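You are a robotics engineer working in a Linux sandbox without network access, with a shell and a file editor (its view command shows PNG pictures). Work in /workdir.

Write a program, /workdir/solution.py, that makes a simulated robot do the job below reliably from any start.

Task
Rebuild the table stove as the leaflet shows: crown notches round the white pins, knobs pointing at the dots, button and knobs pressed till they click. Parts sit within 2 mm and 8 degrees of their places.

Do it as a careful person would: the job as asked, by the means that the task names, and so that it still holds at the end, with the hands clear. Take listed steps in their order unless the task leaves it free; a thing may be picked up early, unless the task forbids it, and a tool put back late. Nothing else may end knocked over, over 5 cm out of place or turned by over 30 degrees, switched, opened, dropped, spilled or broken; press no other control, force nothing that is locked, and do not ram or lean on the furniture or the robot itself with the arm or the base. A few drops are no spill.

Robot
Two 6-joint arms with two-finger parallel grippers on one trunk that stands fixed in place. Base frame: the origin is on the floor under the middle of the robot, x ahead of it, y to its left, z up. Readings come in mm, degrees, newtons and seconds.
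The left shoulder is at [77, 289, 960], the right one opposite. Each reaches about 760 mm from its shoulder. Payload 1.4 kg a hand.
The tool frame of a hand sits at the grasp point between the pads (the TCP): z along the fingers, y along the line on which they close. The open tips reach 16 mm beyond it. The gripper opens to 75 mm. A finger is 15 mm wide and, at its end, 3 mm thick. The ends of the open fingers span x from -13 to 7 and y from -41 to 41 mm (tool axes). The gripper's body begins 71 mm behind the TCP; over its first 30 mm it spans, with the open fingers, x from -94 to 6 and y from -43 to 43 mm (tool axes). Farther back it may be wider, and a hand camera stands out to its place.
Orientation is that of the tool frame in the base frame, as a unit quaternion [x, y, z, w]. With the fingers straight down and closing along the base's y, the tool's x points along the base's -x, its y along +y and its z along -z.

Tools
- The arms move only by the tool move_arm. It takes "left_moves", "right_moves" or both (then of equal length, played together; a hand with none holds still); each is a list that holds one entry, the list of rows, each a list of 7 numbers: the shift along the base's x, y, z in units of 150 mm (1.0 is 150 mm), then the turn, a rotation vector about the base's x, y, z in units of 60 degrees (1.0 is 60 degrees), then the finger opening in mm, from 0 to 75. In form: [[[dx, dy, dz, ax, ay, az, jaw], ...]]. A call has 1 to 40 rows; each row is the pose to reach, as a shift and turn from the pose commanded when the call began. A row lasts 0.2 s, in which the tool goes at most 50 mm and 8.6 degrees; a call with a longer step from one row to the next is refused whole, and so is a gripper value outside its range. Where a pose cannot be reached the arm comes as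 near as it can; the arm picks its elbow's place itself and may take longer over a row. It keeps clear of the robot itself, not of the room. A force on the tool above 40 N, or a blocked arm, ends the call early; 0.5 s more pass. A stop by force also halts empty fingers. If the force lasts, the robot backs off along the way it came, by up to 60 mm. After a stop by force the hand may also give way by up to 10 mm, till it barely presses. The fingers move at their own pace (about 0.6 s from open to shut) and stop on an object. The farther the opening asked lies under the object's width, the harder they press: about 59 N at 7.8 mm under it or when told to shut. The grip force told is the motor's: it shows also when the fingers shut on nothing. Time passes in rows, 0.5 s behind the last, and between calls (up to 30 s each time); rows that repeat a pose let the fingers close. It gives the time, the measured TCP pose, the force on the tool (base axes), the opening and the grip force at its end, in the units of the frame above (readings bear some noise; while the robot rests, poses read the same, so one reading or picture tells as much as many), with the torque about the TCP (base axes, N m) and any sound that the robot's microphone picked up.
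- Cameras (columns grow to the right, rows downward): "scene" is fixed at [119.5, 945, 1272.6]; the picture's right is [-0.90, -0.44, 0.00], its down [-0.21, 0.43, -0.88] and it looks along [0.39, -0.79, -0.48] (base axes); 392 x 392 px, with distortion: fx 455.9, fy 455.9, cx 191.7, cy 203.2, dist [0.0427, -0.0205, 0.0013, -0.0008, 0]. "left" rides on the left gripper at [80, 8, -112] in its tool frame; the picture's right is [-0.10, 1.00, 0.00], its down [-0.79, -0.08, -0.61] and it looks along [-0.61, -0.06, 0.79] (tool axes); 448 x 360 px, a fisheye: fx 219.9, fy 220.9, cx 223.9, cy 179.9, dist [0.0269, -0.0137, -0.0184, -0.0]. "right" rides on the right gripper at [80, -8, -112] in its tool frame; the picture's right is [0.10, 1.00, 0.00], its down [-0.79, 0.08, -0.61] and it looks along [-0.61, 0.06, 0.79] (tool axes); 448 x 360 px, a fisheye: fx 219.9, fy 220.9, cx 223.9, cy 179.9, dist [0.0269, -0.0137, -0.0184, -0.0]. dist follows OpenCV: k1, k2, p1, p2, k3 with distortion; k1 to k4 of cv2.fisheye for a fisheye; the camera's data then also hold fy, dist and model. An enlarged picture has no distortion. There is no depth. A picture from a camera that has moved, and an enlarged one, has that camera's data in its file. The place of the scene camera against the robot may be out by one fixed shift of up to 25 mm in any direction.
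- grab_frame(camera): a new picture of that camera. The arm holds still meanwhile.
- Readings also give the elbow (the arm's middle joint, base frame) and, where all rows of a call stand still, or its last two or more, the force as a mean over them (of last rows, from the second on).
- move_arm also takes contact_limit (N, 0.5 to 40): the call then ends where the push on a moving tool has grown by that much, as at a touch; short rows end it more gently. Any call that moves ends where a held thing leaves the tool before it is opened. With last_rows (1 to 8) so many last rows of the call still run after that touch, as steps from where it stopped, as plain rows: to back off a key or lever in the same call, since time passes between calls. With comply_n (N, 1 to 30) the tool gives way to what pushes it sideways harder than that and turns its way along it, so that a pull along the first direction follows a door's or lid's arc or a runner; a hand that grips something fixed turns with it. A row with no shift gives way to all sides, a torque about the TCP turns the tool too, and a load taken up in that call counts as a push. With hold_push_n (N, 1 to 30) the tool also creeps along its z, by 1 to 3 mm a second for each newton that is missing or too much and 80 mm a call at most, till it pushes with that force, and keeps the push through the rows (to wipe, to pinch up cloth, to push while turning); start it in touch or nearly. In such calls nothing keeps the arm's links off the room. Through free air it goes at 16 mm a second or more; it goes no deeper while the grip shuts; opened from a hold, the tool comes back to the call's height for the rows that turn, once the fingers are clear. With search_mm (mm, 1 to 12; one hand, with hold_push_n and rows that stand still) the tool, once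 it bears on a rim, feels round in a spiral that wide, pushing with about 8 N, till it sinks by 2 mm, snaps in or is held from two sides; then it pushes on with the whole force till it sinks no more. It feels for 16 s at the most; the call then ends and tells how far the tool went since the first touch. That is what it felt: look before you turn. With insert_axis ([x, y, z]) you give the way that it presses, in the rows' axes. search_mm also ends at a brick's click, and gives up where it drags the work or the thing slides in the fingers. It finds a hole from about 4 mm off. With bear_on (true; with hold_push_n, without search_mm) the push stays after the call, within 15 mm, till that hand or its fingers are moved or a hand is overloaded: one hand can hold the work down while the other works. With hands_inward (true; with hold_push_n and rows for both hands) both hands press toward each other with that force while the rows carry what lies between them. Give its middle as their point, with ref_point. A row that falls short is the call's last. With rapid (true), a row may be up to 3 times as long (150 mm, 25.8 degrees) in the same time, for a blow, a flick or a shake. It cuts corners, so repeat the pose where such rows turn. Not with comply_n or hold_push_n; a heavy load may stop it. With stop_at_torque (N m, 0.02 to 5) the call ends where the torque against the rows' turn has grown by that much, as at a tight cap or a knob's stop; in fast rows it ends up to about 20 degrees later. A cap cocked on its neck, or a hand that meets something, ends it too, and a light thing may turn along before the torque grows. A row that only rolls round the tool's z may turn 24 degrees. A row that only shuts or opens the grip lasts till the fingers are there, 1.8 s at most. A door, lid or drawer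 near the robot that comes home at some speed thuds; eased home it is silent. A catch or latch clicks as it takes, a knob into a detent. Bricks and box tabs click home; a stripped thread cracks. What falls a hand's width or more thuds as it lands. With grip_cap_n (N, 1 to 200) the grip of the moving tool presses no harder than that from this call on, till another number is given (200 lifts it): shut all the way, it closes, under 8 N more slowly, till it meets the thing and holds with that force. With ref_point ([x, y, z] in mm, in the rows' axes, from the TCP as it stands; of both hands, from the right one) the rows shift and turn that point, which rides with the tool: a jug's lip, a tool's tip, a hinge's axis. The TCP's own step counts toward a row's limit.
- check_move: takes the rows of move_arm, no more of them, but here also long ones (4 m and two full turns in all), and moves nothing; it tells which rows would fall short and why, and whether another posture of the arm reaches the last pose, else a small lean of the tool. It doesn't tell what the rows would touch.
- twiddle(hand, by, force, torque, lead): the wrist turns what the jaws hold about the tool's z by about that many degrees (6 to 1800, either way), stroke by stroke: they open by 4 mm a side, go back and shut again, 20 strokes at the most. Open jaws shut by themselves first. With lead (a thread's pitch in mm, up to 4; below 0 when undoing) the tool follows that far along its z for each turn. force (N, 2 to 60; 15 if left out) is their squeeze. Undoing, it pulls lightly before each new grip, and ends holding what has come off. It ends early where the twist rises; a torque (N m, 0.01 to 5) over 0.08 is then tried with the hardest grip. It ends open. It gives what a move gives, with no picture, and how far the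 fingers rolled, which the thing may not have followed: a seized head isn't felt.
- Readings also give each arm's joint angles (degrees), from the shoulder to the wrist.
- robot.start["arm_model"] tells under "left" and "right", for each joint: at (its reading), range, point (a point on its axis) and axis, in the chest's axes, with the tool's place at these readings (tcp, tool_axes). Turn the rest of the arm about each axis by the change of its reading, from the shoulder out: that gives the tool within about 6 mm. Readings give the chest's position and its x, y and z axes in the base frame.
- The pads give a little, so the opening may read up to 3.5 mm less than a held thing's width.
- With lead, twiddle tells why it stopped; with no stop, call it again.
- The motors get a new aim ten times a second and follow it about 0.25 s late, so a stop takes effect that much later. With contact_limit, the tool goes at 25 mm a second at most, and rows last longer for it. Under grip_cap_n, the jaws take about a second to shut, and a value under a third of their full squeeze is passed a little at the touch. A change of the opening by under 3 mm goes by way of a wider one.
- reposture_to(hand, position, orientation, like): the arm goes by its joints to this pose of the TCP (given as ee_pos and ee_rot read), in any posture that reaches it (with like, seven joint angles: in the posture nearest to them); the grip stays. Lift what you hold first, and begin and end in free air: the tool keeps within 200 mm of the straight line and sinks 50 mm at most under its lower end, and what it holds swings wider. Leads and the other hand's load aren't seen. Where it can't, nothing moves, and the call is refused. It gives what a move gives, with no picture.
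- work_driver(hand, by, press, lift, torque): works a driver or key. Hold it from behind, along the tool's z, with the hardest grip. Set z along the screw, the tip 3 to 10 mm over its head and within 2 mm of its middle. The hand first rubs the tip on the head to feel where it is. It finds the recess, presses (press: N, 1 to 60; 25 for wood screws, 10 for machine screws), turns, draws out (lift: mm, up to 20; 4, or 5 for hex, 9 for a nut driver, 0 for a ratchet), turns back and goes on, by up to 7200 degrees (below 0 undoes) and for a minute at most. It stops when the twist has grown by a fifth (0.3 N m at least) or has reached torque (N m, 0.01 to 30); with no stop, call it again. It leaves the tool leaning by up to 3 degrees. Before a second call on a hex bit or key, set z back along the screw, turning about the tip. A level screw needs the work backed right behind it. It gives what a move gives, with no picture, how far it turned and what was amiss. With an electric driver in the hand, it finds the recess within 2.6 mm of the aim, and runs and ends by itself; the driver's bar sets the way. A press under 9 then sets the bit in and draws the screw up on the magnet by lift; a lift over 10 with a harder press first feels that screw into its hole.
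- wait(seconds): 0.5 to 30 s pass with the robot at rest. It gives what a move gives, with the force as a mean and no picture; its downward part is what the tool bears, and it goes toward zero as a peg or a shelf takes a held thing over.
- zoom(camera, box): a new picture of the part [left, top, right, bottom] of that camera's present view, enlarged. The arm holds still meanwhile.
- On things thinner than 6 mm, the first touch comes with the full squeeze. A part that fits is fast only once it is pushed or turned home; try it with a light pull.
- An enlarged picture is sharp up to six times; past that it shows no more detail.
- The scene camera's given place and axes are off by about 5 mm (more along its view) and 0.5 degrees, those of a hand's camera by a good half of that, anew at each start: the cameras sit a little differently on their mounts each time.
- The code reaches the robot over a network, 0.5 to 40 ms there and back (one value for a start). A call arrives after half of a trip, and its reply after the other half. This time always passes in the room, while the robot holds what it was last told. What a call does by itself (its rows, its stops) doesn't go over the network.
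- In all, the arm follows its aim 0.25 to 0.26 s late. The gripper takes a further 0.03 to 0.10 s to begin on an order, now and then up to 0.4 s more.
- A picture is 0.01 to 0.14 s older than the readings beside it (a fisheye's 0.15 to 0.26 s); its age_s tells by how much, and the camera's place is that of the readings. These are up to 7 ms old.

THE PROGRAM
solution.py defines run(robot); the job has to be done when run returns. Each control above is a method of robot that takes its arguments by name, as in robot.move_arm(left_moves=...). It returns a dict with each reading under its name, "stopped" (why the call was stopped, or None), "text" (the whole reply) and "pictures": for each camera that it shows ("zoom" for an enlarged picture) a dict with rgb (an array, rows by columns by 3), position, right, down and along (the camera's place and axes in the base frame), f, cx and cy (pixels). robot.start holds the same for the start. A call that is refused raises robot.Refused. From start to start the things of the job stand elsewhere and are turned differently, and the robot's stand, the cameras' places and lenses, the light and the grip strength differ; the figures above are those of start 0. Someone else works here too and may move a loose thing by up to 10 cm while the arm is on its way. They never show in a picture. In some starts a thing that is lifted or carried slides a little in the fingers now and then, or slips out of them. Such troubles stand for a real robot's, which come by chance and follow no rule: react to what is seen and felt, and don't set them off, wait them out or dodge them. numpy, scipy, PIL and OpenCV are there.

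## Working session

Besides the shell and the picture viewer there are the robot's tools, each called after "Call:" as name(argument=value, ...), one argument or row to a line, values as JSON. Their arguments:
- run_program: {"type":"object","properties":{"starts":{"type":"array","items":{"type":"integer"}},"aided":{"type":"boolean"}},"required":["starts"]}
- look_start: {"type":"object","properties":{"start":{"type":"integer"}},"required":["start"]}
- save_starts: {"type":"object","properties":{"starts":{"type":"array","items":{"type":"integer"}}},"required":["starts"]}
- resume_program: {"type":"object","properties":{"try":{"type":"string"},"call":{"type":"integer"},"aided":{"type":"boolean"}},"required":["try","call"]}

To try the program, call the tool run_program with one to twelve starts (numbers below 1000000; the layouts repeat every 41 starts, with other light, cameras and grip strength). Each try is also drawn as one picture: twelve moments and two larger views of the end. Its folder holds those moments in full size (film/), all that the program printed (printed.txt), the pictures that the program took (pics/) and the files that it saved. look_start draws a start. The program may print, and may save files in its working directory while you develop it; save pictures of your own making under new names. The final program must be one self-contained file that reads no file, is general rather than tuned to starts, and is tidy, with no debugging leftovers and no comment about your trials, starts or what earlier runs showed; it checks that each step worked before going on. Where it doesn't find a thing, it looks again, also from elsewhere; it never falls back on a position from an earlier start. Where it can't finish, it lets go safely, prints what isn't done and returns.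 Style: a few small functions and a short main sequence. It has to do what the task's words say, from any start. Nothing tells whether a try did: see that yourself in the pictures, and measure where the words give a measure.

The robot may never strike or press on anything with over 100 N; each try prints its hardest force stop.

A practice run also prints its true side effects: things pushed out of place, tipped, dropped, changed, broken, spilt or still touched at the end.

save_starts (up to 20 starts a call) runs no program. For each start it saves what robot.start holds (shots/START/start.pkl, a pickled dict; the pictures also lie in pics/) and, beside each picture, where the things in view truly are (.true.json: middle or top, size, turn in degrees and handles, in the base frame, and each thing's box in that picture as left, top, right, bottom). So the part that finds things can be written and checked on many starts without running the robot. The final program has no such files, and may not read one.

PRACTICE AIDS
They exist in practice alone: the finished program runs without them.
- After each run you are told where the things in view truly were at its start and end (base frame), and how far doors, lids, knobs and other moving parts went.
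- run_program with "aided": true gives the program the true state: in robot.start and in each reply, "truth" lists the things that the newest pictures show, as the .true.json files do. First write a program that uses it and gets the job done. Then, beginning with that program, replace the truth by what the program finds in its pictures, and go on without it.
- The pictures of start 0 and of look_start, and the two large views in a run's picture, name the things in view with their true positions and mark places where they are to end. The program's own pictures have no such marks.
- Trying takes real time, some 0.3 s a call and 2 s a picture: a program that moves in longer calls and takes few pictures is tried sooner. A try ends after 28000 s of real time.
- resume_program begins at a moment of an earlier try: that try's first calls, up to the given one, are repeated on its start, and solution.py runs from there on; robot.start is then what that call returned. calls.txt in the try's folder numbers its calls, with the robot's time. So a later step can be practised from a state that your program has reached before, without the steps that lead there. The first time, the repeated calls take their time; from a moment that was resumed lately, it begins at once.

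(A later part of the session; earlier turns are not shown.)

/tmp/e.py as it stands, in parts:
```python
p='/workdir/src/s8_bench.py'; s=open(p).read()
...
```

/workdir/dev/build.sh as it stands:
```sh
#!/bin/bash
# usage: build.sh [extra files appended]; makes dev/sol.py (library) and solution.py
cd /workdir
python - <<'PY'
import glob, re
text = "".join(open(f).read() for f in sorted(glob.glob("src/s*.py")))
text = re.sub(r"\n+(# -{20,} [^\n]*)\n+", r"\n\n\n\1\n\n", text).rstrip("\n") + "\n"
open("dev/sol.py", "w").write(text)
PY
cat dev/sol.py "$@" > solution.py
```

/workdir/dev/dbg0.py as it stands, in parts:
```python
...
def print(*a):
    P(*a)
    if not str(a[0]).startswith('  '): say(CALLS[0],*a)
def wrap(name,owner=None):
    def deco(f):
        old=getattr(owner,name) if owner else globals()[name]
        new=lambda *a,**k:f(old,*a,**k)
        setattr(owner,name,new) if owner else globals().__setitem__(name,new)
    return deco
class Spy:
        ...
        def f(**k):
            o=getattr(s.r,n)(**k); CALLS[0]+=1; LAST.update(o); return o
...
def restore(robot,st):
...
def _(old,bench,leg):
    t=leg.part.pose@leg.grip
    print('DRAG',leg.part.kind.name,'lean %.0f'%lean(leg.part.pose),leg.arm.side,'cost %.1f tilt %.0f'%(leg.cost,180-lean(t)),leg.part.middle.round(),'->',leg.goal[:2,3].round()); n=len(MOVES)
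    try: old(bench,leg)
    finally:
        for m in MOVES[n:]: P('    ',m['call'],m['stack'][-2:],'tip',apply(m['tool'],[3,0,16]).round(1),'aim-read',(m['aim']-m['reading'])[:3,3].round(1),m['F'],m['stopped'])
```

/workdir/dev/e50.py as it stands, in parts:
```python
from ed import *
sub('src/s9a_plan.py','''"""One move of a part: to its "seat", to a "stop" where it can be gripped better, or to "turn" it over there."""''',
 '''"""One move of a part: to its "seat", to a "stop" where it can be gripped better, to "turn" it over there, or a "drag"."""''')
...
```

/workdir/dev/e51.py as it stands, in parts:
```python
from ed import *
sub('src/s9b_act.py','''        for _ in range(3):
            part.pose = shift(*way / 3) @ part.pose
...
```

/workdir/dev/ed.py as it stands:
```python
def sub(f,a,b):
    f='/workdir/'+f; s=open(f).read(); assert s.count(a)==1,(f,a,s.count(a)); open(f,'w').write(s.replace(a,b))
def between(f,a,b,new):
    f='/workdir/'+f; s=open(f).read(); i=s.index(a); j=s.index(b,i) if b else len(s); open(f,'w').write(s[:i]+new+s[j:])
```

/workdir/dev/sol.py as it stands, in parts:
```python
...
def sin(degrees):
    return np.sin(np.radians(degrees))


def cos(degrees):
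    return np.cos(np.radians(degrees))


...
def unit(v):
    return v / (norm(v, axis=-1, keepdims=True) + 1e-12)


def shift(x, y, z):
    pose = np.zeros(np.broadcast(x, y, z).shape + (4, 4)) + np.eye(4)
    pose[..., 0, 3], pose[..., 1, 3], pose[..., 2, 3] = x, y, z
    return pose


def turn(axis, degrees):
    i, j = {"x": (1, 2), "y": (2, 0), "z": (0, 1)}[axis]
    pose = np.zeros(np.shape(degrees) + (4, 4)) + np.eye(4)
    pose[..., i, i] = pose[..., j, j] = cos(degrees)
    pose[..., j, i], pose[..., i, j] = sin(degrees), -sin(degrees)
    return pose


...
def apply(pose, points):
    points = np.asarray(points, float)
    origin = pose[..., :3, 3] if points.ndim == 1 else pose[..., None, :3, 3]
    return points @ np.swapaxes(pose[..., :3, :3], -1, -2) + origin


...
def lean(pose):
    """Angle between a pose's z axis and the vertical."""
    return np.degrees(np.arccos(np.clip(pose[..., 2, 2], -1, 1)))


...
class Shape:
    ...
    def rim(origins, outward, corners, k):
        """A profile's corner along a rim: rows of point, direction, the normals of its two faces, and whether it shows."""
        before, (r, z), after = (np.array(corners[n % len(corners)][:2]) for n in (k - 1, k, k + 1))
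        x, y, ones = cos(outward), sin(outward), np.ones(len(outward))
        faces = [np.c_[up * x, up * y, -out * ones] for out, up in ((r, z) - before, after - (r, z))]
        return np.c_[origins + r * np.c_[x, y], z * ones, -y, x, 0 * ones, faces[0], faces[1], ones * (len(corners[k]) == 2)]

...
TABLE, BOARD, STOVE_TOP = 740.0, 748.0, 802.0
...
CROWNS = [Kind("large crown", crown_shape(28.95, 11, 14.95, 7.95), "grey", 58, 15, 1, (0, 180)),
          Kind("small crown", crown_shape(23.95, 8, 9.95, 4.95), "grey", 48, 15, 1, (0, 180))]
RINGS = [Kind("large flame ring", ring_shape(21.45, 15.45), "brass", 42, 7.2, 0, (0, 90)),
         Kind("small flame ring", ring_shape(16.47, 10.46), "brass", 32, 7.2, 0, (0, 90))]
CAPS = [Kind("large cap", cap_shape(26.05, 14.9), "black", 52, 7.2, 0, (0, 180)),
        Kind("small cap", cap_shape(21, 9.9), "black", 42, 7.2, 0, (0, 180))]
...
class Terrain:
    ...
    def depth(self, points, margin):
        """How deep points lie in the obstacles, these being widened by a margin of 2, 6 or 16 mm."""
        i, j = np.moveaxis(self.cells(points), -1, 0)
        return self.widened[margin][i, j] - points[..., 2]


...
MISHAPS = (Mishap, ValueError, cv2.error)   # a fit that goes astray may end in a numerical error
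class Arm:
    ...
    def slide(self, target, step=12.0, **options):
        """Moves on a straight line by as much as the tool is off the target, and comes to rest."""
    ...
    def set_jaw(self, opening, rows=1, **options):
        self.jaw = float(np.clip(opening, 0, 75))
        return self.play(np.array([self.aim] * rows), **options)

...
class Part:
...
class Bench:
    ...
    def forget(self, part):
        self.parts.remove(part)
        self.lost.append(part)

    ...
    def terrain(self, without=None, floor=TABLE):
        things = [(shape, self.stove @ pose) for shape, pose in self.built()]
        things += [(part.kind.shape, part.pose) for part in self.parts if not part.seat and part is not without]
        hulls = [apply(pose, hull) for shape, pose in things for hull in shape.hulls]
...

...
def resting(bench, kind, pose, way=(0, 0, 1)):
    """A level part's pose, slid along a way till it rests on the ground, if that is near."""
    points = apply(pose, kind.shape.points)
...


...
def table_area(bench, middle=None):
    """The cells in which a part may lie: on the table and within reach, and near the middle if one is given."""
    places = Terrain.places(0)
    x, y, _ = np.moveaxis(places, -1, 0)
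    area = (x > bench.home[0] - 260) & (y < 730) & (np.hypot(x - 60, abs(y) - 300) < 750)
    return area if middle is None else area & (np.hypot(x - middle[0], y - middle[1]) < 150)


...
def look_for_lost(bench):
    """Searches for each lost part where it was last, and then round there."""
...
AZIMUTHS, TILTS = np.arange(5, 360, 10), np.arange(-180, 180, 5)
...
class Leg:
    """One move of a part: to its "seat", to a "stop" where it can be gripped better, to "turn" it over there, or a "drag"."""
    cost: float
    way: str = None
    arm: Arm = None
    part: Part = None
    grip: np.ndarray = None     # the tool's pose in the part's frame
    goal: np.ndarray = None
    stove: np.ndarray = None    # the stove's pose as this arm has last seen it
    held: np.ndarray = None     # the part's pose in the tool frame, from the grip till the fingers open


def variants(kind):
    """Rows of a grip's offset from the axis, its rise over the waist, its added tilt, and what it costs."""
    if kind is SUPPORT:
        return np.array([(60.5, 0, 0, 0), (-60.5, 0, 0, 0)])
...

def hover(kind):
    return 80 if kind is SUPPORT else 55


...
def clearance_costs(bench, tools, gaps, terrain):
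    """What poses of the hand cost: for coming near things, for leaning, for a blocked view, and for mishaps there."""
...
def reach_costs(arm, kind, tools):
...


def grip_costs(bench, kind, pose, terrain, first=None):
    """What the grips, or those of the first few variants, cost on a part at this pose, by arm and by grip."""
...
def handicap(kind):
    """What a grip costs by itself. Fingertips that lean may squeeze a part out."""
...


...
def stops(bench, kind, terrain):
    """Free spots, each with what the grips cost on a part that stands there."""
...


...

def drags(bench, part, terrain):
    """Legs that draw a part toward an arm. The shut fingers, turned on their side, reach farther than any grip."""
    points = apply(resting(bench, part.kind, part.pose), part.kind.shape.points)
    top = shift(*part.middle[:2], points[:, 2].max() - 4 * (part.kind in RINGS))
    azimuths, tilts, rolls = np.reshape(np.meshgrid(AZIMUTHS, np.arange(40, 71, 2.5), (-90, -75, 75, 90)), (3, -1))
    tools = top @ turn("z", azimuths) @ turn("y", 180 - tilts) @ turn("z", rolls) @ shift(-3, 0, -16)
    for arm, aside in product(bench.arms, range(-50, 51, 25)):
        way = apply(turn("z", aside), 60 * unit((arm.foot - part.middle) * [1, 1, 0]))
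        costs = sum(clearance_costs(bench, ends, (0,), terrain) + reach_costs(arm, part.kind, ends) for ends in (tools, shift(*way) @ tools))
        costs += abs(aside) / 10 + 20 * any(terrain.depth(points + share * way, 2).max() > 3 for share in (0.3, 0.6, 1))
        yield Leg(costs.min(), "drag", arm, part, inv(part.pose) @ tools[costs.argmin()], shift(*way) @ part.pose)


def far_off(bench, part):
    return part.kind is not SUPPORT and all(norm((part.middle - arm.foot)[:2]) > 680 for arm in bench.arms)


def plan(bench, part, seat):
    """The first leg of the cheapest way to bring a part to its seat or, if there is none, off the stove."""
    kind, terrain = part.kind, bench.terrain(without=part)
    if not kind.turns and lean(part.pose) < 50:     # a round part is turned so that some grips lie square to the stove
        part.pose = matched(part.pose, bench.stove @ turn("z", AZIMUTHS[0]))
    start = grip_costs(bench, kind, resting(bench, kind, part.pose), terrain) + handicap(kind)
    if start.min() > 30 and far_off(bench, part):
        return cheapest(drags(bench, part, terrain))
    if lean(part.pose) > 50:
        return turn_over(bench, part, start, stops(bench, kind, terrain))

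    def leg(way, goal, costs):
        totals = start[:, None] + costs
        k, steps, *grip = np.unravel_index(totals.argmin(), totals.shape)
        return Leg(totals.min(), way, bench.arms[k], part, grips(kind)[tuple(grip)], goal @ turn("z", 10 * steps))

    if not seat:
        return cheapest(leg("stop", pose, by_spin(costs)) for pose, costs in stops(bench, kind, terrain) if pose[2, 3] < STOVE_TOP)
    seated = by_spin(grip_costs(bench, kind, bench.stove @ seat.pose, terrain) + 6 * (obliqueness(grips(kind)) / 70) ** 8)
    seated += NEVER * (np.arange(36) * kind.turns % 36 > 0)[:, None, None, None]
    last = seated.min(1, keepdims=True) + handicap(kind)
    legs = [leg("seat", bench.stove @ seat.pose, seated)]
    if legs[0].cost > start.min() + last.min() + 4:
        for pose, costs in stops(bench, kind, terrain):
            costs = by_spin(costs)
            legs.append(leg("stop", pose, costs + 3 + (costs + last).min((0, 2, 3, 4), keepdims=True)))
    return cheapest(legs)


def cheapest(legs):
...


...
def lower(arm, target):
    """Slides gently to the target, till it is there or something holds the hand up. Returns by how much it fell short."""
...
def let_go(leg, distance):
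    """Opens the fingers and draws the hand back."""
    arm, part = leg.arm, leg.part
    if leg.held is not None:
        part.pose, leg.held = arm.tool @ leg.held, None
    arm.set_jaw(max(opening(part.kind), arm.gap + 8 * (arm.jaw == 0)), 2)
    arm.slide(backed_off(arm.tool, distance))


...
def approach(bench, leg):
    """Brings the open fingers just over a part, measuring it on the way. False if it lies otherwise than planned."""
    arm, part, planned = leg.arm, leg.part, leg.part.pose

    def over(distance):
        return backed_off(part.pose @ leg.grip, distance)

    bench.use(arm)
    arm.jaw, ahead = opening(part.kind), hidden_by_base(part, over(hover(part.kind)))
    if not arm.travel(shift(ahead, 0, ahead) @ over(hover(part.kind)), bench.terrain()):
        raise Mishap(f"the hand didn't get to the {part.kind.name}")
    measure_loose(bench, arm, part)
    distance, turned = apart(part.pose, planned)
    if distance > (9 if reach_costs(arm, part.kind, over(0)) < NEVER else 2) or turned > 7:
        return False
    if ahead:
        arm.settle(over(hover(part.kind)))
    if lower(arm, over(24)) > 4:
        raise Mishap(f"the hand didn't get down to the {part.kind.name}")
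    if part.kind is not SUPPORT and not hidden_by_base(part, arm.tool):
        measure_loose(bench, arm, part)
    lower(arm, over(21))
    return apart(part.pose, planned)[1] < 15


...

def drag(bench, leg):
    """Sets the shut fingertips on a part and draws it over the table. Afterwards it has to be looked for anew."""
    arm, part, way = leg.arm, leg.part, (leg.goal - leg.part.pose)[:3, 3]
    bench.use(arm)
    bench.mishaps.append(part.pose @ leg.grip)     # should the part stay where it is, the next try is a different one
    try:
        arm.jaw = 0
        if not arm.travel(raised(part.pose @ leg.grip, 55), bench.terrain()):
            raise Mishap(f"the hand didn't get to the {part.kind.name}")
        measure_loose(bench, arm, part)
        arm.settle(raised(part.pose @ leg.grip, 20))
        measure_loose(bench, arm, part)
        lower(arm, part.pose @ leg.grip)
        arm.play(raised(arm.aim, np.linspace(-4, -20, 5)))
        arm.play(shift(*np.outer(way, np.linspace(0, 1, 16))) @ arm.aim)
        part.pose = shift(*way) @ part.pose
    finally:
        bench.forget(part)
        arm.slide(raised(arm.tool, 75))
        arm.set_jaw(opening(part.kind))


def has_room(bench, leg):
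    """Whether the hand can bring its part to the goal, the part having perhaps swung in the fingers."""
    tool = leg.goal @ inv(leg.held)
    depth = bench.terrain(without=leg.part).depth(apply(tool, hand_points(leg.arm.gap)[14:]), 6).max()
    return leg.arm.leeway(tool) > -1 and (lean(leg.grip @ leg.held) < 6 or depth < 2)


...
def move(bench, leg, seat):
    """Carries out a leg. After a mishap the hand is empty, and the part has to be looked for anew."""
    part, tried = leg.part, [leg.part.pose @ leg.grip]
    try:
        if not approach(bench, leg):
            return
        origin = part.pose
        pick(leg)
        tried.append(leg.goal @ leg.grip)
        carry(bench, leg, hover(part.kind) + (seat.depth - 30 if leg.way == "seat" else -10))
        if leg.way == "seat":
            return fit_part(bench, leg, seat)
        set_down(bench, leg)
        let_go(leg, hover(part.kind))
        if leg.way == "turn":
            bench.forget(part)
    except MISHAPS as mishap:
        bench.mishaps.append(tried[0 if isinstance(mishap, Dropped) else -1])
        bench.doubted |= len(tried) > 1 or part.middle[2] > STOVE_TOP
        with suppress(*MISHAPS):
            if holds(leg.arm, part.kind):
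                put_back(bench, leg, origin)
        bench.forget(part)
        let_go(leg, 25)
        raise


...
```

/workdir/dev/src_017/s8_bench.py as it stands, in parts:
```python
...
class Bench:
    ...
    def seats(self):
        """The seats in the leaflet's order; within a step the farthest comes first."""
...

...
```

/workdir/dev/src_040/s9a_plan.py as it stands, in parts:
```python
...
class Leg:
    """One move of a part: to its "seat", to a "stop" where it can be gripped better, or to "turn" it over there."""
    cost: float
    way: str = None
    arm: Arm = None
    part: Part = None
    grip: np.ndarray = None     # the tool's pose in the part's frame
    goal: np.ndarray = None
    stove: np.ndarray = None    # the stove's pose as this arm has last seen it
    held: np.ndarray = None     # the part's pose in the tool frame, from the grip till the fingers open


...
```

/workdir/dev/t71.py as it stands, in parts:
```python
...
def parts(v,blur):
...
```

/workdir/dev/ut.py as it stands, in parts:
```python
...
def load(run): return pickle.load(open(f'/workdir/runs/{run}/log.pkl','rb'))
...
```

```bash
cd /workdir/dev; cp src_040/*.py ../src/; cat > e52.py <<'E'
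from ed import *
sub('src/s9a_plan.py','''"""One move of a part: to its "seat", to a "stop" where it can be gripped better, or to "turn" it over there."""''',
 '''"""One move of a part: to its "seat", to a "stop" where it can be gripped better, to "turn" it over, or to "drag" it near."""''')
sub('src/s9a_plan.py','''from the grip till the fingers open
''','''from the grip till the fingers open

    @property
    def opening(self):
        return drag_opening(self.part.kind) if self.way == "drag" else opening(self.part.kind)
''')
sub('src/s9a_plan.py','''def hover(kind):
''','''def drag_opening(kind):
    return 0 if kind in RINGS else 20


def hover(kind):
''')
sub('src/s9a_plan.py','''def plan(bench, part, seat):
''','''def drags(bench, part, terrain):
    """Legs that draw a part nearer. Rolled on its side the hand reaches farthest: it hooks into a ring, or pinches a rim."""
    kind, pose = part.kind, resting(bench, part.kind, part.pose)
    tips = shift(0, 0, 7) if kind in RINGS else shift(7 - kind.shape.radius, 0, 16 if kind in CROWNS else 12)
    azimuths, tilts, rolls = np.reshape(np.meshgrid(AZIMUTHS, range(44 if kind in RINGS else 60, 71, 2), (-90, 90)), (3, -1))
    hands = turn("z", azimuths) @ tips @ turn("y", 180 - tilts) @ turn("z", rolls) @ shift(-3, 0, -16)
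    for arm, aside in product(bench.arms, range(-50, 51, 25)):
        way = apply(turn("z", aside), unit((arm.foot - part.middle) * [1, 1, 0]))
        poses = shift(*np.outer(way, (0, 20, 40, 60))) @ pose
        costs = abs(aside) / 10 + 20 * (terrain.depth(apply(poses[1:], kind.shape.points), 2).max() > 3)
        for tools in (pose @ hands, poses[-1] @ hands):
            costs += clearance_costs(bench, tools, [drag_opening(kind)], terrain) + reach_costs(arm, kind, tools)
        yield Leg(costs.min(), "drag", arm, part, hands[costs.argmin()], poses[-1])


def far_off(bench, part):
    return all(norm((part.middle - arm.foot)[:2]) > 680 for arm in bench.arms)


def plan(bench, part, seat):
''')
sub('src/s9a_plan.py','''stops(bench, kind, terrain))

    def leg(''','''stops(bench, kind, terrain))
    if start.min() > 30 and far_off(bench, part) and kind in CROWNS + RINGS + CAPS:
        return cheapest(drags(bench, part, terrain))

    def leg(''')
sub('src/s9b_act.py','arm.set_jaw(max(opening(part.kind), arm.gap','arm.set_jaw(max(leg.opening, arm.gap')
sub('src/s9b_act.py','arm.jaw, ahead = opening(part.kind),','arm.jaw, ahead = leg.opening,')
sub('src/s9b_act.py','''def has_room(bench, leg):
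''','''def drag(bench, leg):
    """Takes hold of the part before the fingers and draws it over the table. Afterwards it has to be looked for anew."""
    arm, part = leg.arm, leg.part
    lower(arm, part.pose @ leg.grip)
    arm.set_jaw(0)
    for part.pose in shift(*np.outer((leg.goal - part.pose)[:2, 3], (0.2, 0.6, 1)), 0) @ part.pose:
        arm.slide(part.pose @ leg.grip, 4)
    let_go(leg, hover(part.kind))
    bench.forget(part)


def has_room(bench, leg):
''')
sub('src/s9b_act.py','''        origin = part.pose
''','''        origin = part.pose
        if leg.way == "drag":
            return drag(bench, leg)
''')
E
python e52.py
cat > dbg_drag.py <<'E'

def rebuild(bench):
    far=sorted([p for p in bench.parts if p.kind in CROWNS+RINGS+CAPS and lean(p.pose)<8],key=lambda p:-norm((p.middle-bench.arms[1].foot)[:2])); n=0
    for part in far:
        if n==3: break
        for _ in range(3):
            leg=cheapest(drags(bench,part,bench.terrain(without=part)))
            if leg.cost>60: print('skip',part.kind.name,leg.cost); break
            try: move(bench,leg,None)
            except MISHAPS as m: print('mishap',m)
            if bench.lost: bench.parts.append(bench.lost.pop()); n+=1; break
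E
cd ..; dev/build.sh dev/dbg0.py dev/dbg_drag.py; python dev/lint.py dev/sol.py | grep -v "unused local"
cd dev; cat > t94.py <<'E'
from ut import *
import sol
from sol import *
src=open('dbg0.py').read().split("def restore")[1].split("@wrap")[0].join(["def restore",""])
exec(src,sol.__dict__)
for s in (36,77,0):
    L=pickle.load(open(f'/workdir/runs/040_start{s}/log.pkl','rb'))
    st=[e for e in L if e['kind']=='state' and len(e['parts'])==11][0]
    b=sol.restore(None,st); b.parts=[]
    T=b.terrain()
    for kind in (RINGS[0],CROWNS[1],CAPS[1]):
        out=[]
        for d in range(660,781,10):
            xy=np.array([60,-300])+d*np.array([cos(8),sin(8)])
            pose=shift(*xy,TABLE)
            c=(grip_costs(b,kind,pose,T)+handicap(kind)).min()
            l=cheapest(drags(b,Part(kind,pose),T))
            out.append('%d:%.0f|%.0f(t%d)'%(d,min(c,999),min(l.cost,999),180-lean(l.grip)))
        print(s,kind.name,*out)
E
python t94.py
```

```text
unused globals ['run', 'stove_shape']
stored only set()
max line 141 lines 1990
36 large flame ring 660:5|4(t44) 670:6|4(t44) 680:7|4(t44) 690:11|4(t44) 700:21|5(t46) 710:50|6(t48) 720:999|7(t52) 730:999|8(t54) 740:999|11(t58) 750:999|78(t61) 760:999|999(t44) 770:999|999(t48) 780:999|999(t52)
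36 small crown 660:5|9(t60) 670:5|9(t60) 680:6|9(t60) 690:8|9(t60) 700:9|9(t60) 710:21|9(t60) 720:61|9(t60) 730:999|9(t60) 740:999|9(t60) 750:999|9(t60) 760:999|10(t60) 770:999|36(t63) 780:999|999(t63)
36 small cap 660:5|10(t60) 670:6|10(t60) 680:7|10(t60) 690:11|10(t60) 700:21|10(t60) 710:50|10(t60) 720:999|10(t60) 730:999|10(t60) 740:999|10(t60) 750:999|10(t60) 760:999|13(t60) 770:999|999(t60) 780:999|999(t60)
77 large flame ring 660:6|4(t44) 670:7|4(t44) 680:12|5(t44) 690:22|5(t46) 700:52|6(t50) 710:999|7(t52) 720:999|9(t54) 730:999|13(t58) 740:999|999(t44) 750:999|999(t46) 760:999|999(t48) 770:999|999(t52) 780:999|999(t56)
77 small crown 660:5|9(t60) 670:6|9(t60) 680:9|9(t60) 690:10|9(t60) 700:21|9(t60) 710:62|9(t60) 720:999|9(t60) 730:999|9(t60) 740:999|9(t60) 750:999|11(t60) 760:999|48(t65) 770:999|999(t60) 780:999|999(t63)
77 small cap 660:6|10(t60) 670:7|10(t60) 680:12|10(t60) 690:22|10(t60) 700:52|10(t60) 710:999|10(t60) 720:999|10(t60) 730:999|10(t60) 740:999|11(t60) 750:999|19(t61) 760:999|999(t60) 770:999|999(t60) 780:999|999(t60)
0 large flame ring 660:10|4(t44) 670:6|4(t44) 680:6|76(t44) 690:8|31(t44) 700:20|30(t44) 710:67|11(t46) 720:999|12(t48) 730:999|11(t52) 740:999|17(t54) 750:999|999(t44) 760:999|999(t44) 770:999|999(t46) 780:999|999(t48)
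0 small crown 660:4|9(t60) 670:5|999(t60) 680:5|999(t60) 690:8|999(t60) 700:13|999(t60) 710:24|18(t60) 720:60|15(t60) 730:999|15(t60) 740:999|13(t60) 750:999|14(t60) 760:999|12(t60) 770:999|48(t61) 780:999|999(t60)
0 small cap 660:10|10(t60) 670:6|999(t60) 680:6|999(t60) 690:8|999(t60) 700:20|999(t60) 710:67|999(t60) 720:999|36(t60) 730:999|35(t60) 740:999|23(t60) 750:999|50(t60) 760:999|25(t60) 770:999|999(t60) 780:999|999(t60)
```

```bash
cd /workdir/dev; cat > e53.py <<'E'
from ed import *
between('src/s9a_plan.py','''    for arm, aside in product(bench.arms, range(-50, 51, 25)):''','''def plan(bench''','''    arms = [arm for arm in bench.arms if 680 < norm((part.middle - arm.foot)[:2]) < 800]
    for arm, aside, length in product(arms, range(-50, 51, 25), (60, 40, 25)):
        way = apply(turn("z", aside), length * unit((arm.foot - part.middle) * [1, 1, 0]))
        poses = shift(*np.outer(way, (0.35, 0.7, 1))) @ pose
        costs = (60 - length * cos(aside)) / 4 + 20 * (terrain.depth(apply(poses, kind.shape.points), 2).max() > 3)
        for tools in (pose @ hands, poses[-1] @ hands):
            costs += clearance_costs(bench, tools, [drag_opening(kind)], terrain) + reach_costs(arm, kind, tools)
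        yield Leg(costs.min(), "drag", arm, part, hands[costs.argmin()], poses[-1])


def far_off(bench, part):
    return all(norm((part.middle - arm.foot)[:2]) > 680 for arm in bench.arms)


''')
sub('src/s9a_plan.py','''    arms = [arm for arm in bench.arms if 680 < norm((part.middle - arm.foot)[:2]) < 800]
    for arm, aside, length in product(arms, range''','''    for arm, aside, length in product(bench.arms, range''')
sub('src/s9a_plan.py','''        return cheapest(drags(bench, part, terrain))
''','''        nearer = cheapest(drags(bench, part, terrain))
        if nearer.cost < start.min():
            return nearer
''')
sub('dev/dbg0.py',"    t=leg.part.pose@leg.grip\n","    t=leg.part.pose@leg.grip\n")
sub('dev/dbg0.py',"m['F'],m['stopped'])","m['F'],m['gap'],m['stopped'])")
E
python e53.py; cd ..; dev/build.sh dev/dbg0.py dev/dbg_drag.py
```

```text
(no output)
```

Call:
run_program(
  starts=[1032,1051,1045,1048],
)

```text
start 1032: the program ran to its end; ended at 302 s after 150 calls; force stops 0; side effects: none; picture: runs/044_start1032/film.png
truly, at the start (base frame, mm): table stove middle [504.0, 177.0, 784.0], turned -92.0 degrees; large burner crown middle [559.0, -89.0, 761.0], turned 39.0 degrees; large flame ring middle [677.0, -112.0, 745.0], turned 33.0 degrees; large stove cap middle [304.0, 19.0, 746.0], turned -139.0 degrees; stove pan support middle [590.0, 540.0, 771.0], turned 36.0 degrees; small burner crown middle [504.0, -364.0, 753.0], turned -162.0 degrees; small flame ring middle [723.0, -181.0, 745.0], turned 57.0 degrees; small stove cap middle [304.0, -208.0, 747.0], turned -155.0 degrees; stove pan support middle [385.0, 575.0, 771.0], turned -154.0 degrees; stove knob middle [304.0, -57.0, 755.0], turned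 11.0 degrees; stove knob middle [399.0, -157.0, 758.0], turned -53.0 degrees; spark button middle [535.0, -295.0, 748.0], turned -38.0 degrees; burner board middle [460.0, -145.0, 747.0], turned -90.0 degrees; support board middle [473.0, 480.0, 744.0], turned -90.0 degrees
truly, at the end (base frame, mm): table stove middle [504.0, 177.0, 784.0], turned -92.0 degrees; large burner crown middle [503.0, -113.0, 761.0], turned 32.0 degrees; large flame ring middle [730.0, -174.0, 745.0], turned 30.0 degrees; large stove cap middle [304.0, 19.0, 746.0], turned -139.0 degrees; stove pan support middle [590.0, 540.0, 771.0], turned 36.0 degrees; small burner crown middle [504.0, -364.0, 753.0], turned -162.0 degrees; small flame ring middle [651.0, -191.0, 745.0], turned 50.0 degrees; small stove cap middle [301.0, -209.0, 747.0], turned -156.0 degrees; stove pan support middle [385.0, 575.0, 771.0], turned -154.0 degrees; stove knob middle [303.0, -58.0, 755.0], turned 8.0 degrees; stove knob middle [396.0, -160.0, 758.0], turned -54.0 degrees; spark button middle [535.0, -295.0, 748.0], turned -38.0 degrees; support board middle [473.0, 480.0, 744.0], turned -90.0 degrees; burner board middle [457.0, -149.0, 747.0], turned -91.0 degrees
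114 DRAG small flame ring lean 1 right cost 4.2 tilt 44 [ 723. -176.  739.] -> [ 663. -187.]
128 mishap the large flame ring is not where it lay
139 DRAG large crown lean 0 right cost 9.0 tilt 60 [557. -84. 757.] -> [ 503. -109.]
150 Not done: large crown, small crown, large flame ring, small flame ring, large cap, small cap, pan support, pan support, knob, button, knob
150 END calls 150 pics 50 real 296 cpu 39

start 1051: the program ran to its end; ended at 308 s after 145 calls; force stops 0; side effects: none; picture: runs/044_start1051/film.png
truly, at the start (base frame, mm): table stove middle [485.0, 130.0, 784.0], turned -90.0 degrees; large burner crown middle [535.0, -122.0, 761.0], turned 0.0 degrees; large flame ring middle [301.0, -296.0, 750.0], turned -164.0 degrees; large stove cap middle [457.0, -103.0, 760.0], turned -167.0 degrees; stove pan support middle [526.0, 416.0, 775.0], turned 104.0 degrees; small burner crown middle [723.0, -340.0, 753.0], turned 130.0 degrees; small flame ring middle [317.0, -85.0, 751.0], turned -17.0 degrees; small stove cap middle [643.0, -280.0, 746.0], turned 91.0 degrees; stove pan support middle [332.0, 525.0, 771.0], turned 45.0 degrees; stove knob middle [395.0, -124.0, 758.0], turned -175.0 degrees; stove knob middle [372.0, -299.0, 758.0], turned -77.0 degrees; spark button middle [336.0, -354.0, 748.0], turned -61.0 degrees; burner board middle [460.0, -195.0, 747.0], turned -90.0 degrees; support board middle [463.0, 440.0, 744.0], turned -92.0 degrees
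truly, at the end (base frame, mm): table stove middle [485.0, 130.0, 784.0], turned -90.0 degrees; large burner crown middle [491.0, -164.0, 761.0], turned -1.0 degrees; large flame ring middle [301.0, -297.0, 750.0], turned -165.0 degrees; large stove cap middle [457.0, -103.0, 760.0], turned -167.0 degrees; stove pan support middle [526.0, 416.0, 775.0], turned 104.0 degrees; small burner crown middle [663.0, -334.0, 753.0], turned 129.0 degrees; small flame ring middle [316.0, -85.0, 751.0], turned -18.0 degrees; small stove cap middle [643.0, -280.0, 746.0], turned 91.0 degrees; stove pan support middle [332.0, 525.0, 771.0], turned 45.0 degrees; stove knob middle [395.0, -124.0, 758.0], turned -175.0 degrees; stove knob middle [371.0, -299.0, 758.0], turned -77.0 degrees; spark button middle [336.0, -354.0, 748.0], turned -61.0 degrees; burner board middle [460.0, -195.0, 747.0], turned -90.0 degrees; support board middle [463.0, 440.0, 744.0], turned -92.0 degrees
116 DRAG small crown lean 0 right cost 8.6 tilt 60 [ 716. -342.  748.] -> [ 652. -339.]
136 DRAG large crown lean 0 right cost 10.4 tilt 60 [ 529. -121.  758.] -> [ 487. -165.]
145 Not done: large crown, small crown, large flame ring, small flame ring, large cap, small cap, pan support, pan support, knob, button, knob
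145 END calls 145 pics 47 real 277 cpu 34

start 1045: the program ran to its end; ended at 331 s after 162 calls; force stops 0; side effects: none; picture: runs/044_start1045/film.png
truly, at the start (base frame, mm): table stove middle [499.0, 144.0, 784.0], turned -89.0 degrees; large burner crown middle [617.0, -139.0, 753.0], turned 14.0 degrees; large flame ring middle [314.0, -349.0, 745.0], turned -100.0 degrees; large stove cap middle [352.0, -207.0, 754.0], turned -2.0 degrees; stove pan support middle [652.0, 443.0, 771.0], turned -173.0 degrees; small burner crown middle [727.0, -254.0, 753.0], turned -30.0 degrees; small flame ring middle [327.0, 13.0, 745.0], turned -79.0 degrees; small stove cap middle [472.0, -315.0, 747.0], turned 12.0 degrees; stove pan support middle [414.0, 497.0, 771.0], turned -5.0 degrees; stove knob middle [308.0, -124.0, 756.0], turned -143.0 degrees; stove knob middle [447.0, -184.0, 758.0], turned 67.0 degrees; spark button middle [393.0, -329.0, 748.0], turned -59.0 degrees; burner board middle [460.0, -195.0, 747.0], turned -90.0 degrees
truly, at the end (base frame, mm): table stove middle [499.0, 144.0, 784.0], turned -89.0 degrees; large burner crown middle [617.0, -139.0, 753.0], turned 14.0 degrees; large flame ring middle [314.0, -349.0, 745.0], turned -100.0 degrees; large stove cap middle [311.0, -244.0, 754.0], turned -3.0 degrees; stove pan support middle [652.0, 443.0, 771.0], turned -173.0 degrees; small burner crown middle [674.0, -254.0, 753.0], turned -30.0 degrees; small flame ring middle [299.0, 71.0, 745.0], turned -81.0 degrees; small stove cap middle [471.0, -318.0, 747.0], turned 15.0 degrees; stove pan support middle [414.0, 497.0, 771.0], turned -5.0 degrees; stove knob middle [304.0, -123.0, 756.0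], turned -139.0 degrees; stove knob middle [444.0, -186.0, 758.0], turned 66.0 degrees; spark button middle [393.0, -329.0, 748.0], turned -59.0 degrees; burner board middle [456.0, -197.0, 747.0], turned -91.0 degrees; support board middle [469.0, 444.0, 744.0], turned -91.0 degrees
120 DRAG small crown lean 0 right cost 9.2 tilt 60 [ 727. -250.  754.] -> [ 668. -257.]
128 skip large crown 2020.00107373953
138 DRAG small flame ring lean 0 left cost 8.7 tilt 44 [326.  16. 744.] -> [306.  73.]
153 DRAG large cap lean 1 right cost 18.6 tilt 61 [ 347. -203.  755.] -> [ 307. -246.]
162 Not done: small crown, large crown, small flame ring, large flame ring, small cap, large cap, pan support, pan support, knob, button, knob
162 END calls 162 pics 53 real 312 cpu 39

start 1048: the program ran to its end; ended at 337 s after 163 calls; force stops 0; side effects: none; picture: runs/044_start1048/film.png
truly, at the start (base frame, mm): table stove middle [420.0, 178.0, 784.0], turned 85.0 degrees; large burner crown middle [560.0, -73.0, 761.0], turned 60.0 degrees; large flame ring middle [397.0, -329.0, 745.0], turned -161.0 degrees; large stove cap middle [555.0, -199.0, 754.0], turned -65.0 degrees; stove pan support middle [634.0, 493.0, 771.0], turned 18.0 degrees; small burner crown middle [673.0, -299.0, 753.0], turned -119.0 degrees; small flame ring middle [302.0, -99.0, 750.0], turned -169.0 degrees; small stove cap middle [484.0, -81.0, 757.0], turned -84.0 degrees; stove pan support middle [367.0, 564.0, 771.0], turned 108.0 degrees; stove knob middle [383.0, -103.0, 758.0], turned -176.0 degrees; stove knob middle [331.0, -178.0, 758.0], turned 125.0 degrees; spark button middle [334.0, -245.0, 756.0], turned -134.0 degrees; burner board middle [460.0,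 -145.0, 747.0], turned -90.0 degrees
truly, at the end (base frame, mm): table stove middle [420.0, 178.0, 784.0], turned 85.0 degrees; large burner crown middle [516.0, -115.0, 761.0], turned 58.0 degrees; large flame ring middle [397.0, -329.0, 745.0], turned -161.0 degrees; large stove cap middle [557.0, -194.0, 754.0], turned -65.0 degrees; stove pan support middle [634.0, 493.0, 771.0], turned 18.0 degrees; small burner crown middle [612.0, -294.0, 753.0], turned -120.0 degrees; small flame ring middle [302.0, -99.0, 750.0], turned -169.0 degrees; small stove cap middle [484.0, -81.0, 757.0], turned -84.0 degrees; stove pan support middle [367.0, 564.0, 771.0], turned 108.0 degrees; stove knob middle [383.0, -103.0, 758.0], turned -176.0 degrees; stove knob middle [331.0, -178.0, 758.0], turned 125.0 degrees; spark button middle [334.0, -245.0, 756.0], turned -134.0 degrees; support board middle [460.0, 480.0, 744.0], turned -90.0 degrees; burner board middle [460.0, -145.0, 747.0], turned -90.0 degrees
118 DRAG small crown lean 1 right cost 8.4 tilt 60 [ 669. -302.  750.] -> [ 608. -303.]
136 DRAG large crown lean 0 right cost 12.2 tilt 60 [560. -75. 761.] -> [ 517. -120.]
154 DRAG large cap lean 1 right cost 9.4 tilt 60 [ 552. -202.  753.] -> [ 492. -214.]
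163 Not done: small crown, large crown, small flame ring, large flame ring, small cap, large cap, pan support, pan support, knob, button, knob
163 END calls 163 pics 52 real 312 cpu 37
```

```bash
cd /workdir; grep -B4 -A14 "DRAG large cap" runs/044_start1048/all.txt | cut -c1-170 | head -20;  grep -A11 "DRAG large cap" runs/044_start1045/all.txt | cut -c1-170 | head -12; grep -A10 "DRAG small c" runs/044_start1045/all.txt | cut -c1-170 | head -11; grep -A10 "DRAG small f" runs/044_start1032/all.txt | cut -c1-170 | head -11
```

```text
 146  309      146 ['let_go', 'slide'] tip [ 452.  -164.5  773.1] aim-read [-0.3 -0.8  1.3] [ 0.3  0.1 -0.7] 20.3 None
 146  309 LEG drag large cap right cost 9.4 tilt 60 off 23 [ 551. -202.  748.] -> [ 492. -214.  748.]
 148  312   v51 measure_loose 0.69 [ 0.3 -1.   0.   1.1  0.5 -1.6]
 152  317   v52 measure_loose 0.64 [ 0.  -0.3 -0.   0.  -0.3  0.9]
 154  320 DRAG large cap lean 1 right cost 9.4 tilt 60 [ 552. -202.  753.] -> [ 492. -214.]
 162  333      155 ['lower', 'slide'] tip [ 543.1 -218.2  760. ] aim-read [ 1.2 -0.7 -0.9] [ 0.  -0.9  0.3] 20.3 None
 162  333      156 ['lower', 'slide'] tip [ 543.6 -218.6  759.1] aim-read [ 1.3 -1.  -0.7] [-0.7  0.2  0.4] 20.3 None
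 162  333      157 ['drag', 'set_jaw'] tip [ 543.6 -218.7  758.8] aim-read [ 1.3 -0.9 -0.4] [-1.1 -0.2  1. ] 0.0 None
 162  333      158 ['drag', 'slide'] tip [ 532.1 -220.8  757.3] aim-read [ 0.9 -1.4  1.5] [ 1.9 -0.2 -0.3] 0.0 None
 162  333      159 ['drag', 'slide'] tip [ 507.1 -227.5  759.1] aim-read [ 1.8 -0.2  1.6] [ 1.9 -0.8 -0.4] 0.0 None
 162  333      160 ['drag', 'slide'] tip [ 484.1 -229.9  760.1] aim-read [ 1.5 -1.1  0.6] [ 1.5 -1.  -0.8] 0.0 None
 162  333      161 ['let_go', 'set_jaw'] tip [ 484.7 -229.8  760.4] aim-read [ 0.9 -1.2  0.3] [-0.9  0.2 -0.6] 20.0 None
 162  333      162 ['let_go', 'slide'] tip [ 465.8 -274.4  785.8] aim-read [ 1.2 -0.7  2. ] [ 0.   0.9 -1.3] 20.0 None
 163  337 Not done: small crown, large crown, small flame ring, large flame ring, small cap, large cap, pan support, pan support, knob, button, knob
 163  337 END calls 163 pics 52 real 312 cpu 37
 153  313 DRAG large cap lean 1 right cost 18.6 tilt 61 [ 347. -203.  755.] -> [ 307. -246.]
 157  319   move r {} [12.59  4.07] z 773.9 F [ 1.3 -0.7  3.3] 
 158  321   move r {} [18.52  5.94] z 774.0 F [ 1.4 -0.7  4.6] 
 159  323   move r {} [24.99  7.82] z 773.7 F [ 1.7 -0.2  6.2] 
 160  324   move r {} [16.28  5.25] z 766.7 F [ 1.1 -0.5  5.1] 
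 161  326      154 ['lower', 'slide'] tip [ 345.7 -222.5  761.6] aim-read [-0.3  1.   0.5] [ 0.  -0.3  0.4] 19.7 None
 161  326      155 ['lower', 'slide'] tip [ 344.9 -222.   761.1] aim-read [0.1 1.3 0.4] [0.  0.1 0.9] 19.7 None
 161  326      156 ['drag', 'set_jaw'] tip [ 345.4 -217.8  767.7] aim-read [-0.3 -2.5 -5.7] [-0.2 -0.8  1.9] 5.5 None
 161  326      157 ['drag', 'slide'] tip [ 339.3 -226.4  766.5] aim-read [ -1.9  -6.1 -10.8] [ 1.3 -0.7  3.3] 5.5 None
 161  326      158 ['drag', 'slide'] tip [ 322.9 -244.8  766.5] aim-read [ -3.2  -8.8 -16. ] [ 1.4 -0.7  4.6] 5.5 None
 161  326      159 ['drag', 'slide'] tip [ 307.2 -260.7  766.2] aim-read [ -4.6 -13.  -20.9] [ 1.7 -0.2  6.2] 5.5 None
 161  326      160 ['let_go', 'set_jaw'] tip [ 304.2 -265.7  758.7] aim-read [ -2.   -8.5 -13.8] [ 1.1 -0.5  5.1] 19.7 None
 120  252 DRAG small crown lean 0 right cost 9.2 tilt 60 [ 727. -250.  754.] -> [ 668. -257.]
 124  258   move r {} [20.06  4.35] z 772.8 F [ 3.3 -0.8  3.8] 
 125  260   move r {} [27.9   6.05] z 771.7 F [2.  0.  5.8] 
 126  263   move r {} [33.68  7.34] z 770.2 F [ 3.1 -0.1  7.8] 
 127  264   move r {} [19.48  4.02] z 758.3 F [-0.1  1.8  5.1] 
 128  266      121 ['lower', 'slide'] tip [ 714.  -259.8  760.8] aim-read [-0.3  0.4 -1.8] [-2.4  0.9  1. ] 20.6 None
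 128  266      122 ['lower', 'slide'] tip [ 713.4 -260.3  756.8] aim-read [-0.3  0.4 -1.3] [-0.9  0.5  1. ] 20.6 None
 128  266      123 ['drag', 'set_jaw'] tip [ 717.2 -258.3  766.1] aim-read [ -3.8  -1.3 -10.1] [-1.9  0.3  3.7] 7.9 None
 128  266      124 ['drag', 'slide'] tip [ 707.9 -261.7  765.3] aim-read [ -9.7  -1.1 -17.5] [ 3.3 -0.8  3.8] 7.9 None
 128  266      125 ['drag', 'slide'] tip [ 682.9 -263.7  764.1] aim-read [-14.5  -1.6 -23.8] [2.  0.  5.8] 7.9 None
 128  266      126 ['drag', 'slide'] tip [ 657.5 -265.9  762.5] aim-read [-17.6  -2.7 -28.6] [ 3.1 -0.1  7.8] 7.9 None
 114  246 DRAG small flame ring lean 1 right cost 4.2 tilt 44 [ 723. -176.  739.] -> [ 663. -187.]
 123  260   move r {} [15.31  3.38] z 756.7 F [1.7 0.7 1.9] 
 124  262      115 ['lower', 'slide'] tip [ 723.1 -175.2  743.3] aim-read [-0.3  1.1 -2.3] [-1.9 -0.4  0.3] 0.1 None
 124  262      116 ['lower', 'slide'] tip [ 724.3 -175.4  741.9] aim-read [-1.5  0.8 -3.3] [-1.6  0.2  1.9] 0.1 None
 124  262      117 ['lower', 'slide'] tip [ 724.2 -175.2  742. ] aim-read [-2.6  0.3 -4.3] [-0.9 -1.   1.8] 0.1 None
 124  262      118 ['lower', 'slide'] tip [ 723.8 -175.1  741.5] aim-read [-3.4 -0.4 -5. ] [-0.4 -0.1  2.5] 0.1 None
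 124  262      119 ['drag', 'set_jaw'] tip [ 723.8 -175.1  741.5] aim-read [-3.4 -0.4 -5. ] [-0.2 -1.3  2. ] 0.1 None
 124  262      120 ['drag', 'slide'] tip [ 713.4 -177.8  742. ] aim-read [-5.5 -0.5 -5.9] [2.7 0.1 1.2] 0.1 None
 124  262      121 ['drag', 'slide'] tip [ 688.6 -182.7  742.3] aim-read [-6.9 -0.1 -7.4] [3.2 1.  0.1] 0.1 None
 124  262      122 ['drag', 'slide'] tip [ 664.2 -187.5  742. ] aim-read [-7.6  0.8 -8.5] [1.4 0.3 1.8] 0.1 None
 124  262      123 ['let_go', 'set_jaw'] tip [ 666.6 -186.5  745.4] aim-read [ -9.9  -0.  -11.7] [1.7 0.7 1.9] 7.8 None
```

```bash
cd /workdir/dev; cat > e54.py <<'E'
from ed import *
sub('src/s9b_act.py','''    for part.pose in shift(*np.outer((leg.goal - part.pose)[:2, 3], (0.2, 0.6, 1)), 0) @ part.pose:
        arm.slide(part.pose @ leg.grip, 4)
''','''    for tool in shift(*np.outer((leg.goal - part.pose)[:2, 3], (0.2, 0.6, 1)), -1) @ arm.tool:
        arm.slide(tool, 4)
    part.pose = leg.goal
''')
sub('src/s9a_plan.py','16 if kind in CROWNS else 12)','16 if kind in CROWNS else 10.5)')
sub('src/s9a_plan.py','''    if start.min() > 30 and far_off(bench, part) and kind in CROWNS + RINGS + CAPS:
        nearer = cheapest(drags(bench, part, terrain))
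        if nearer.cost < start.min():
''','''    if kind in CROWNS + RINGS + CAPS and far_off(bench, part):
        nearer = cheapest(drags(bench, part, terrain))
        if nearer.cost + 10 < start.min():
''')
sub('src/s8_bench.py','(np.hypot(x - 60, abs(y) - 300) < 750)','(np.hypot(x - 60, abs(y) - 300) < (750 if middle is None else 780))')
E
python e54.py
cat > dbg_drag.py <<'E'

@wrap('rebuild')
def _(old,bench):
    arm=bench.arms[1]; D=lambda p:norm((p.middle-arm.foot)[:2])
    far=[p for p in bench.parts if p.kind in CROWNS+CAPS and lean(p.pose)<8 and D(p)>630]
    for part in far:
        for _ in range(3):
            out=shift(*(742-D(part))*unit((part.middle-arm.foot)*[1,1,0]))@part.pose
            leg=cheapest(drags(bench,Part(part.kind,out),bench.terrain(without=part))); leg.part,leg.goal=part,out
            if leg.cost>60: print('skip',part.kind.name,leg.cost); break
            try: move(bench,leg,None)
            except MISHAPS as m: print('mishap',m)
            if bench.lost: break
        look_for_lost(bench)
    bench.seats=bench.seats[:6 if any(p.kind in CAPS for p in far) else 2 if far else 4]
    old(bench)
E
cd ..; dev/build.sh dev/dbg0.py dev/dbg_drag.py; python dev/lint.py dev/sol.py | grep -v "unused local"; grep -h -m1 "LEG [a-z]* small cap" runs/0{2,3,4}*/all.txt /dev/null -H | awk -F'[][]' '{split($2,a," "); d=sqrt((a[1]-60)^2+(a[2]+300)^2); if (d>635) print d, $1, $2}' | sort -k2 | tail -8
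```

```text
unused globals ['run', 'stove_shape']
stored only set()
max line 141 lines 1993
676.138 runs/036_start276/all.txt: 375  634 LEG stop small cap right cost 15.4 tilt 50 off 0  699. -79. 740.
684.679 runs/036_start59/all.txt: 445  733 LEG stop small cap right cost 20.6 tilt 50 off 5  707. -76. 740.
697.657 runs/040_start0/all.txt: 342  585 LEG stop small cap right cost 28.6 tilt 52 off 0   746. -173.  740.
688.021 runs/040_start224/all.txt: 406  717 LEG stop small cap right cost 18.7 tilt 52 off 0   738. -183.  740.
675.163 runs/040_start276/all.txt: 344  596 LEG stop small cap right cost 15.4 tilt 50 off 0  699. -82. 740.
678.683 runs/040_start59/all.txt: 449  706 LEG stop small cap right cost 15.3 tilt 50 off 0  701. -77. 740.
675.779 runs/040_start71/all.txt: 338  599 LEG stop small cap right cost 15.3 tilt 50 off 0  701. -86. 740.
663.807 runs/040_start74/all.txt: 392  674 LEG stop small cap right cost 20.7 tilt 50 off 0   708. -156.  740.
```

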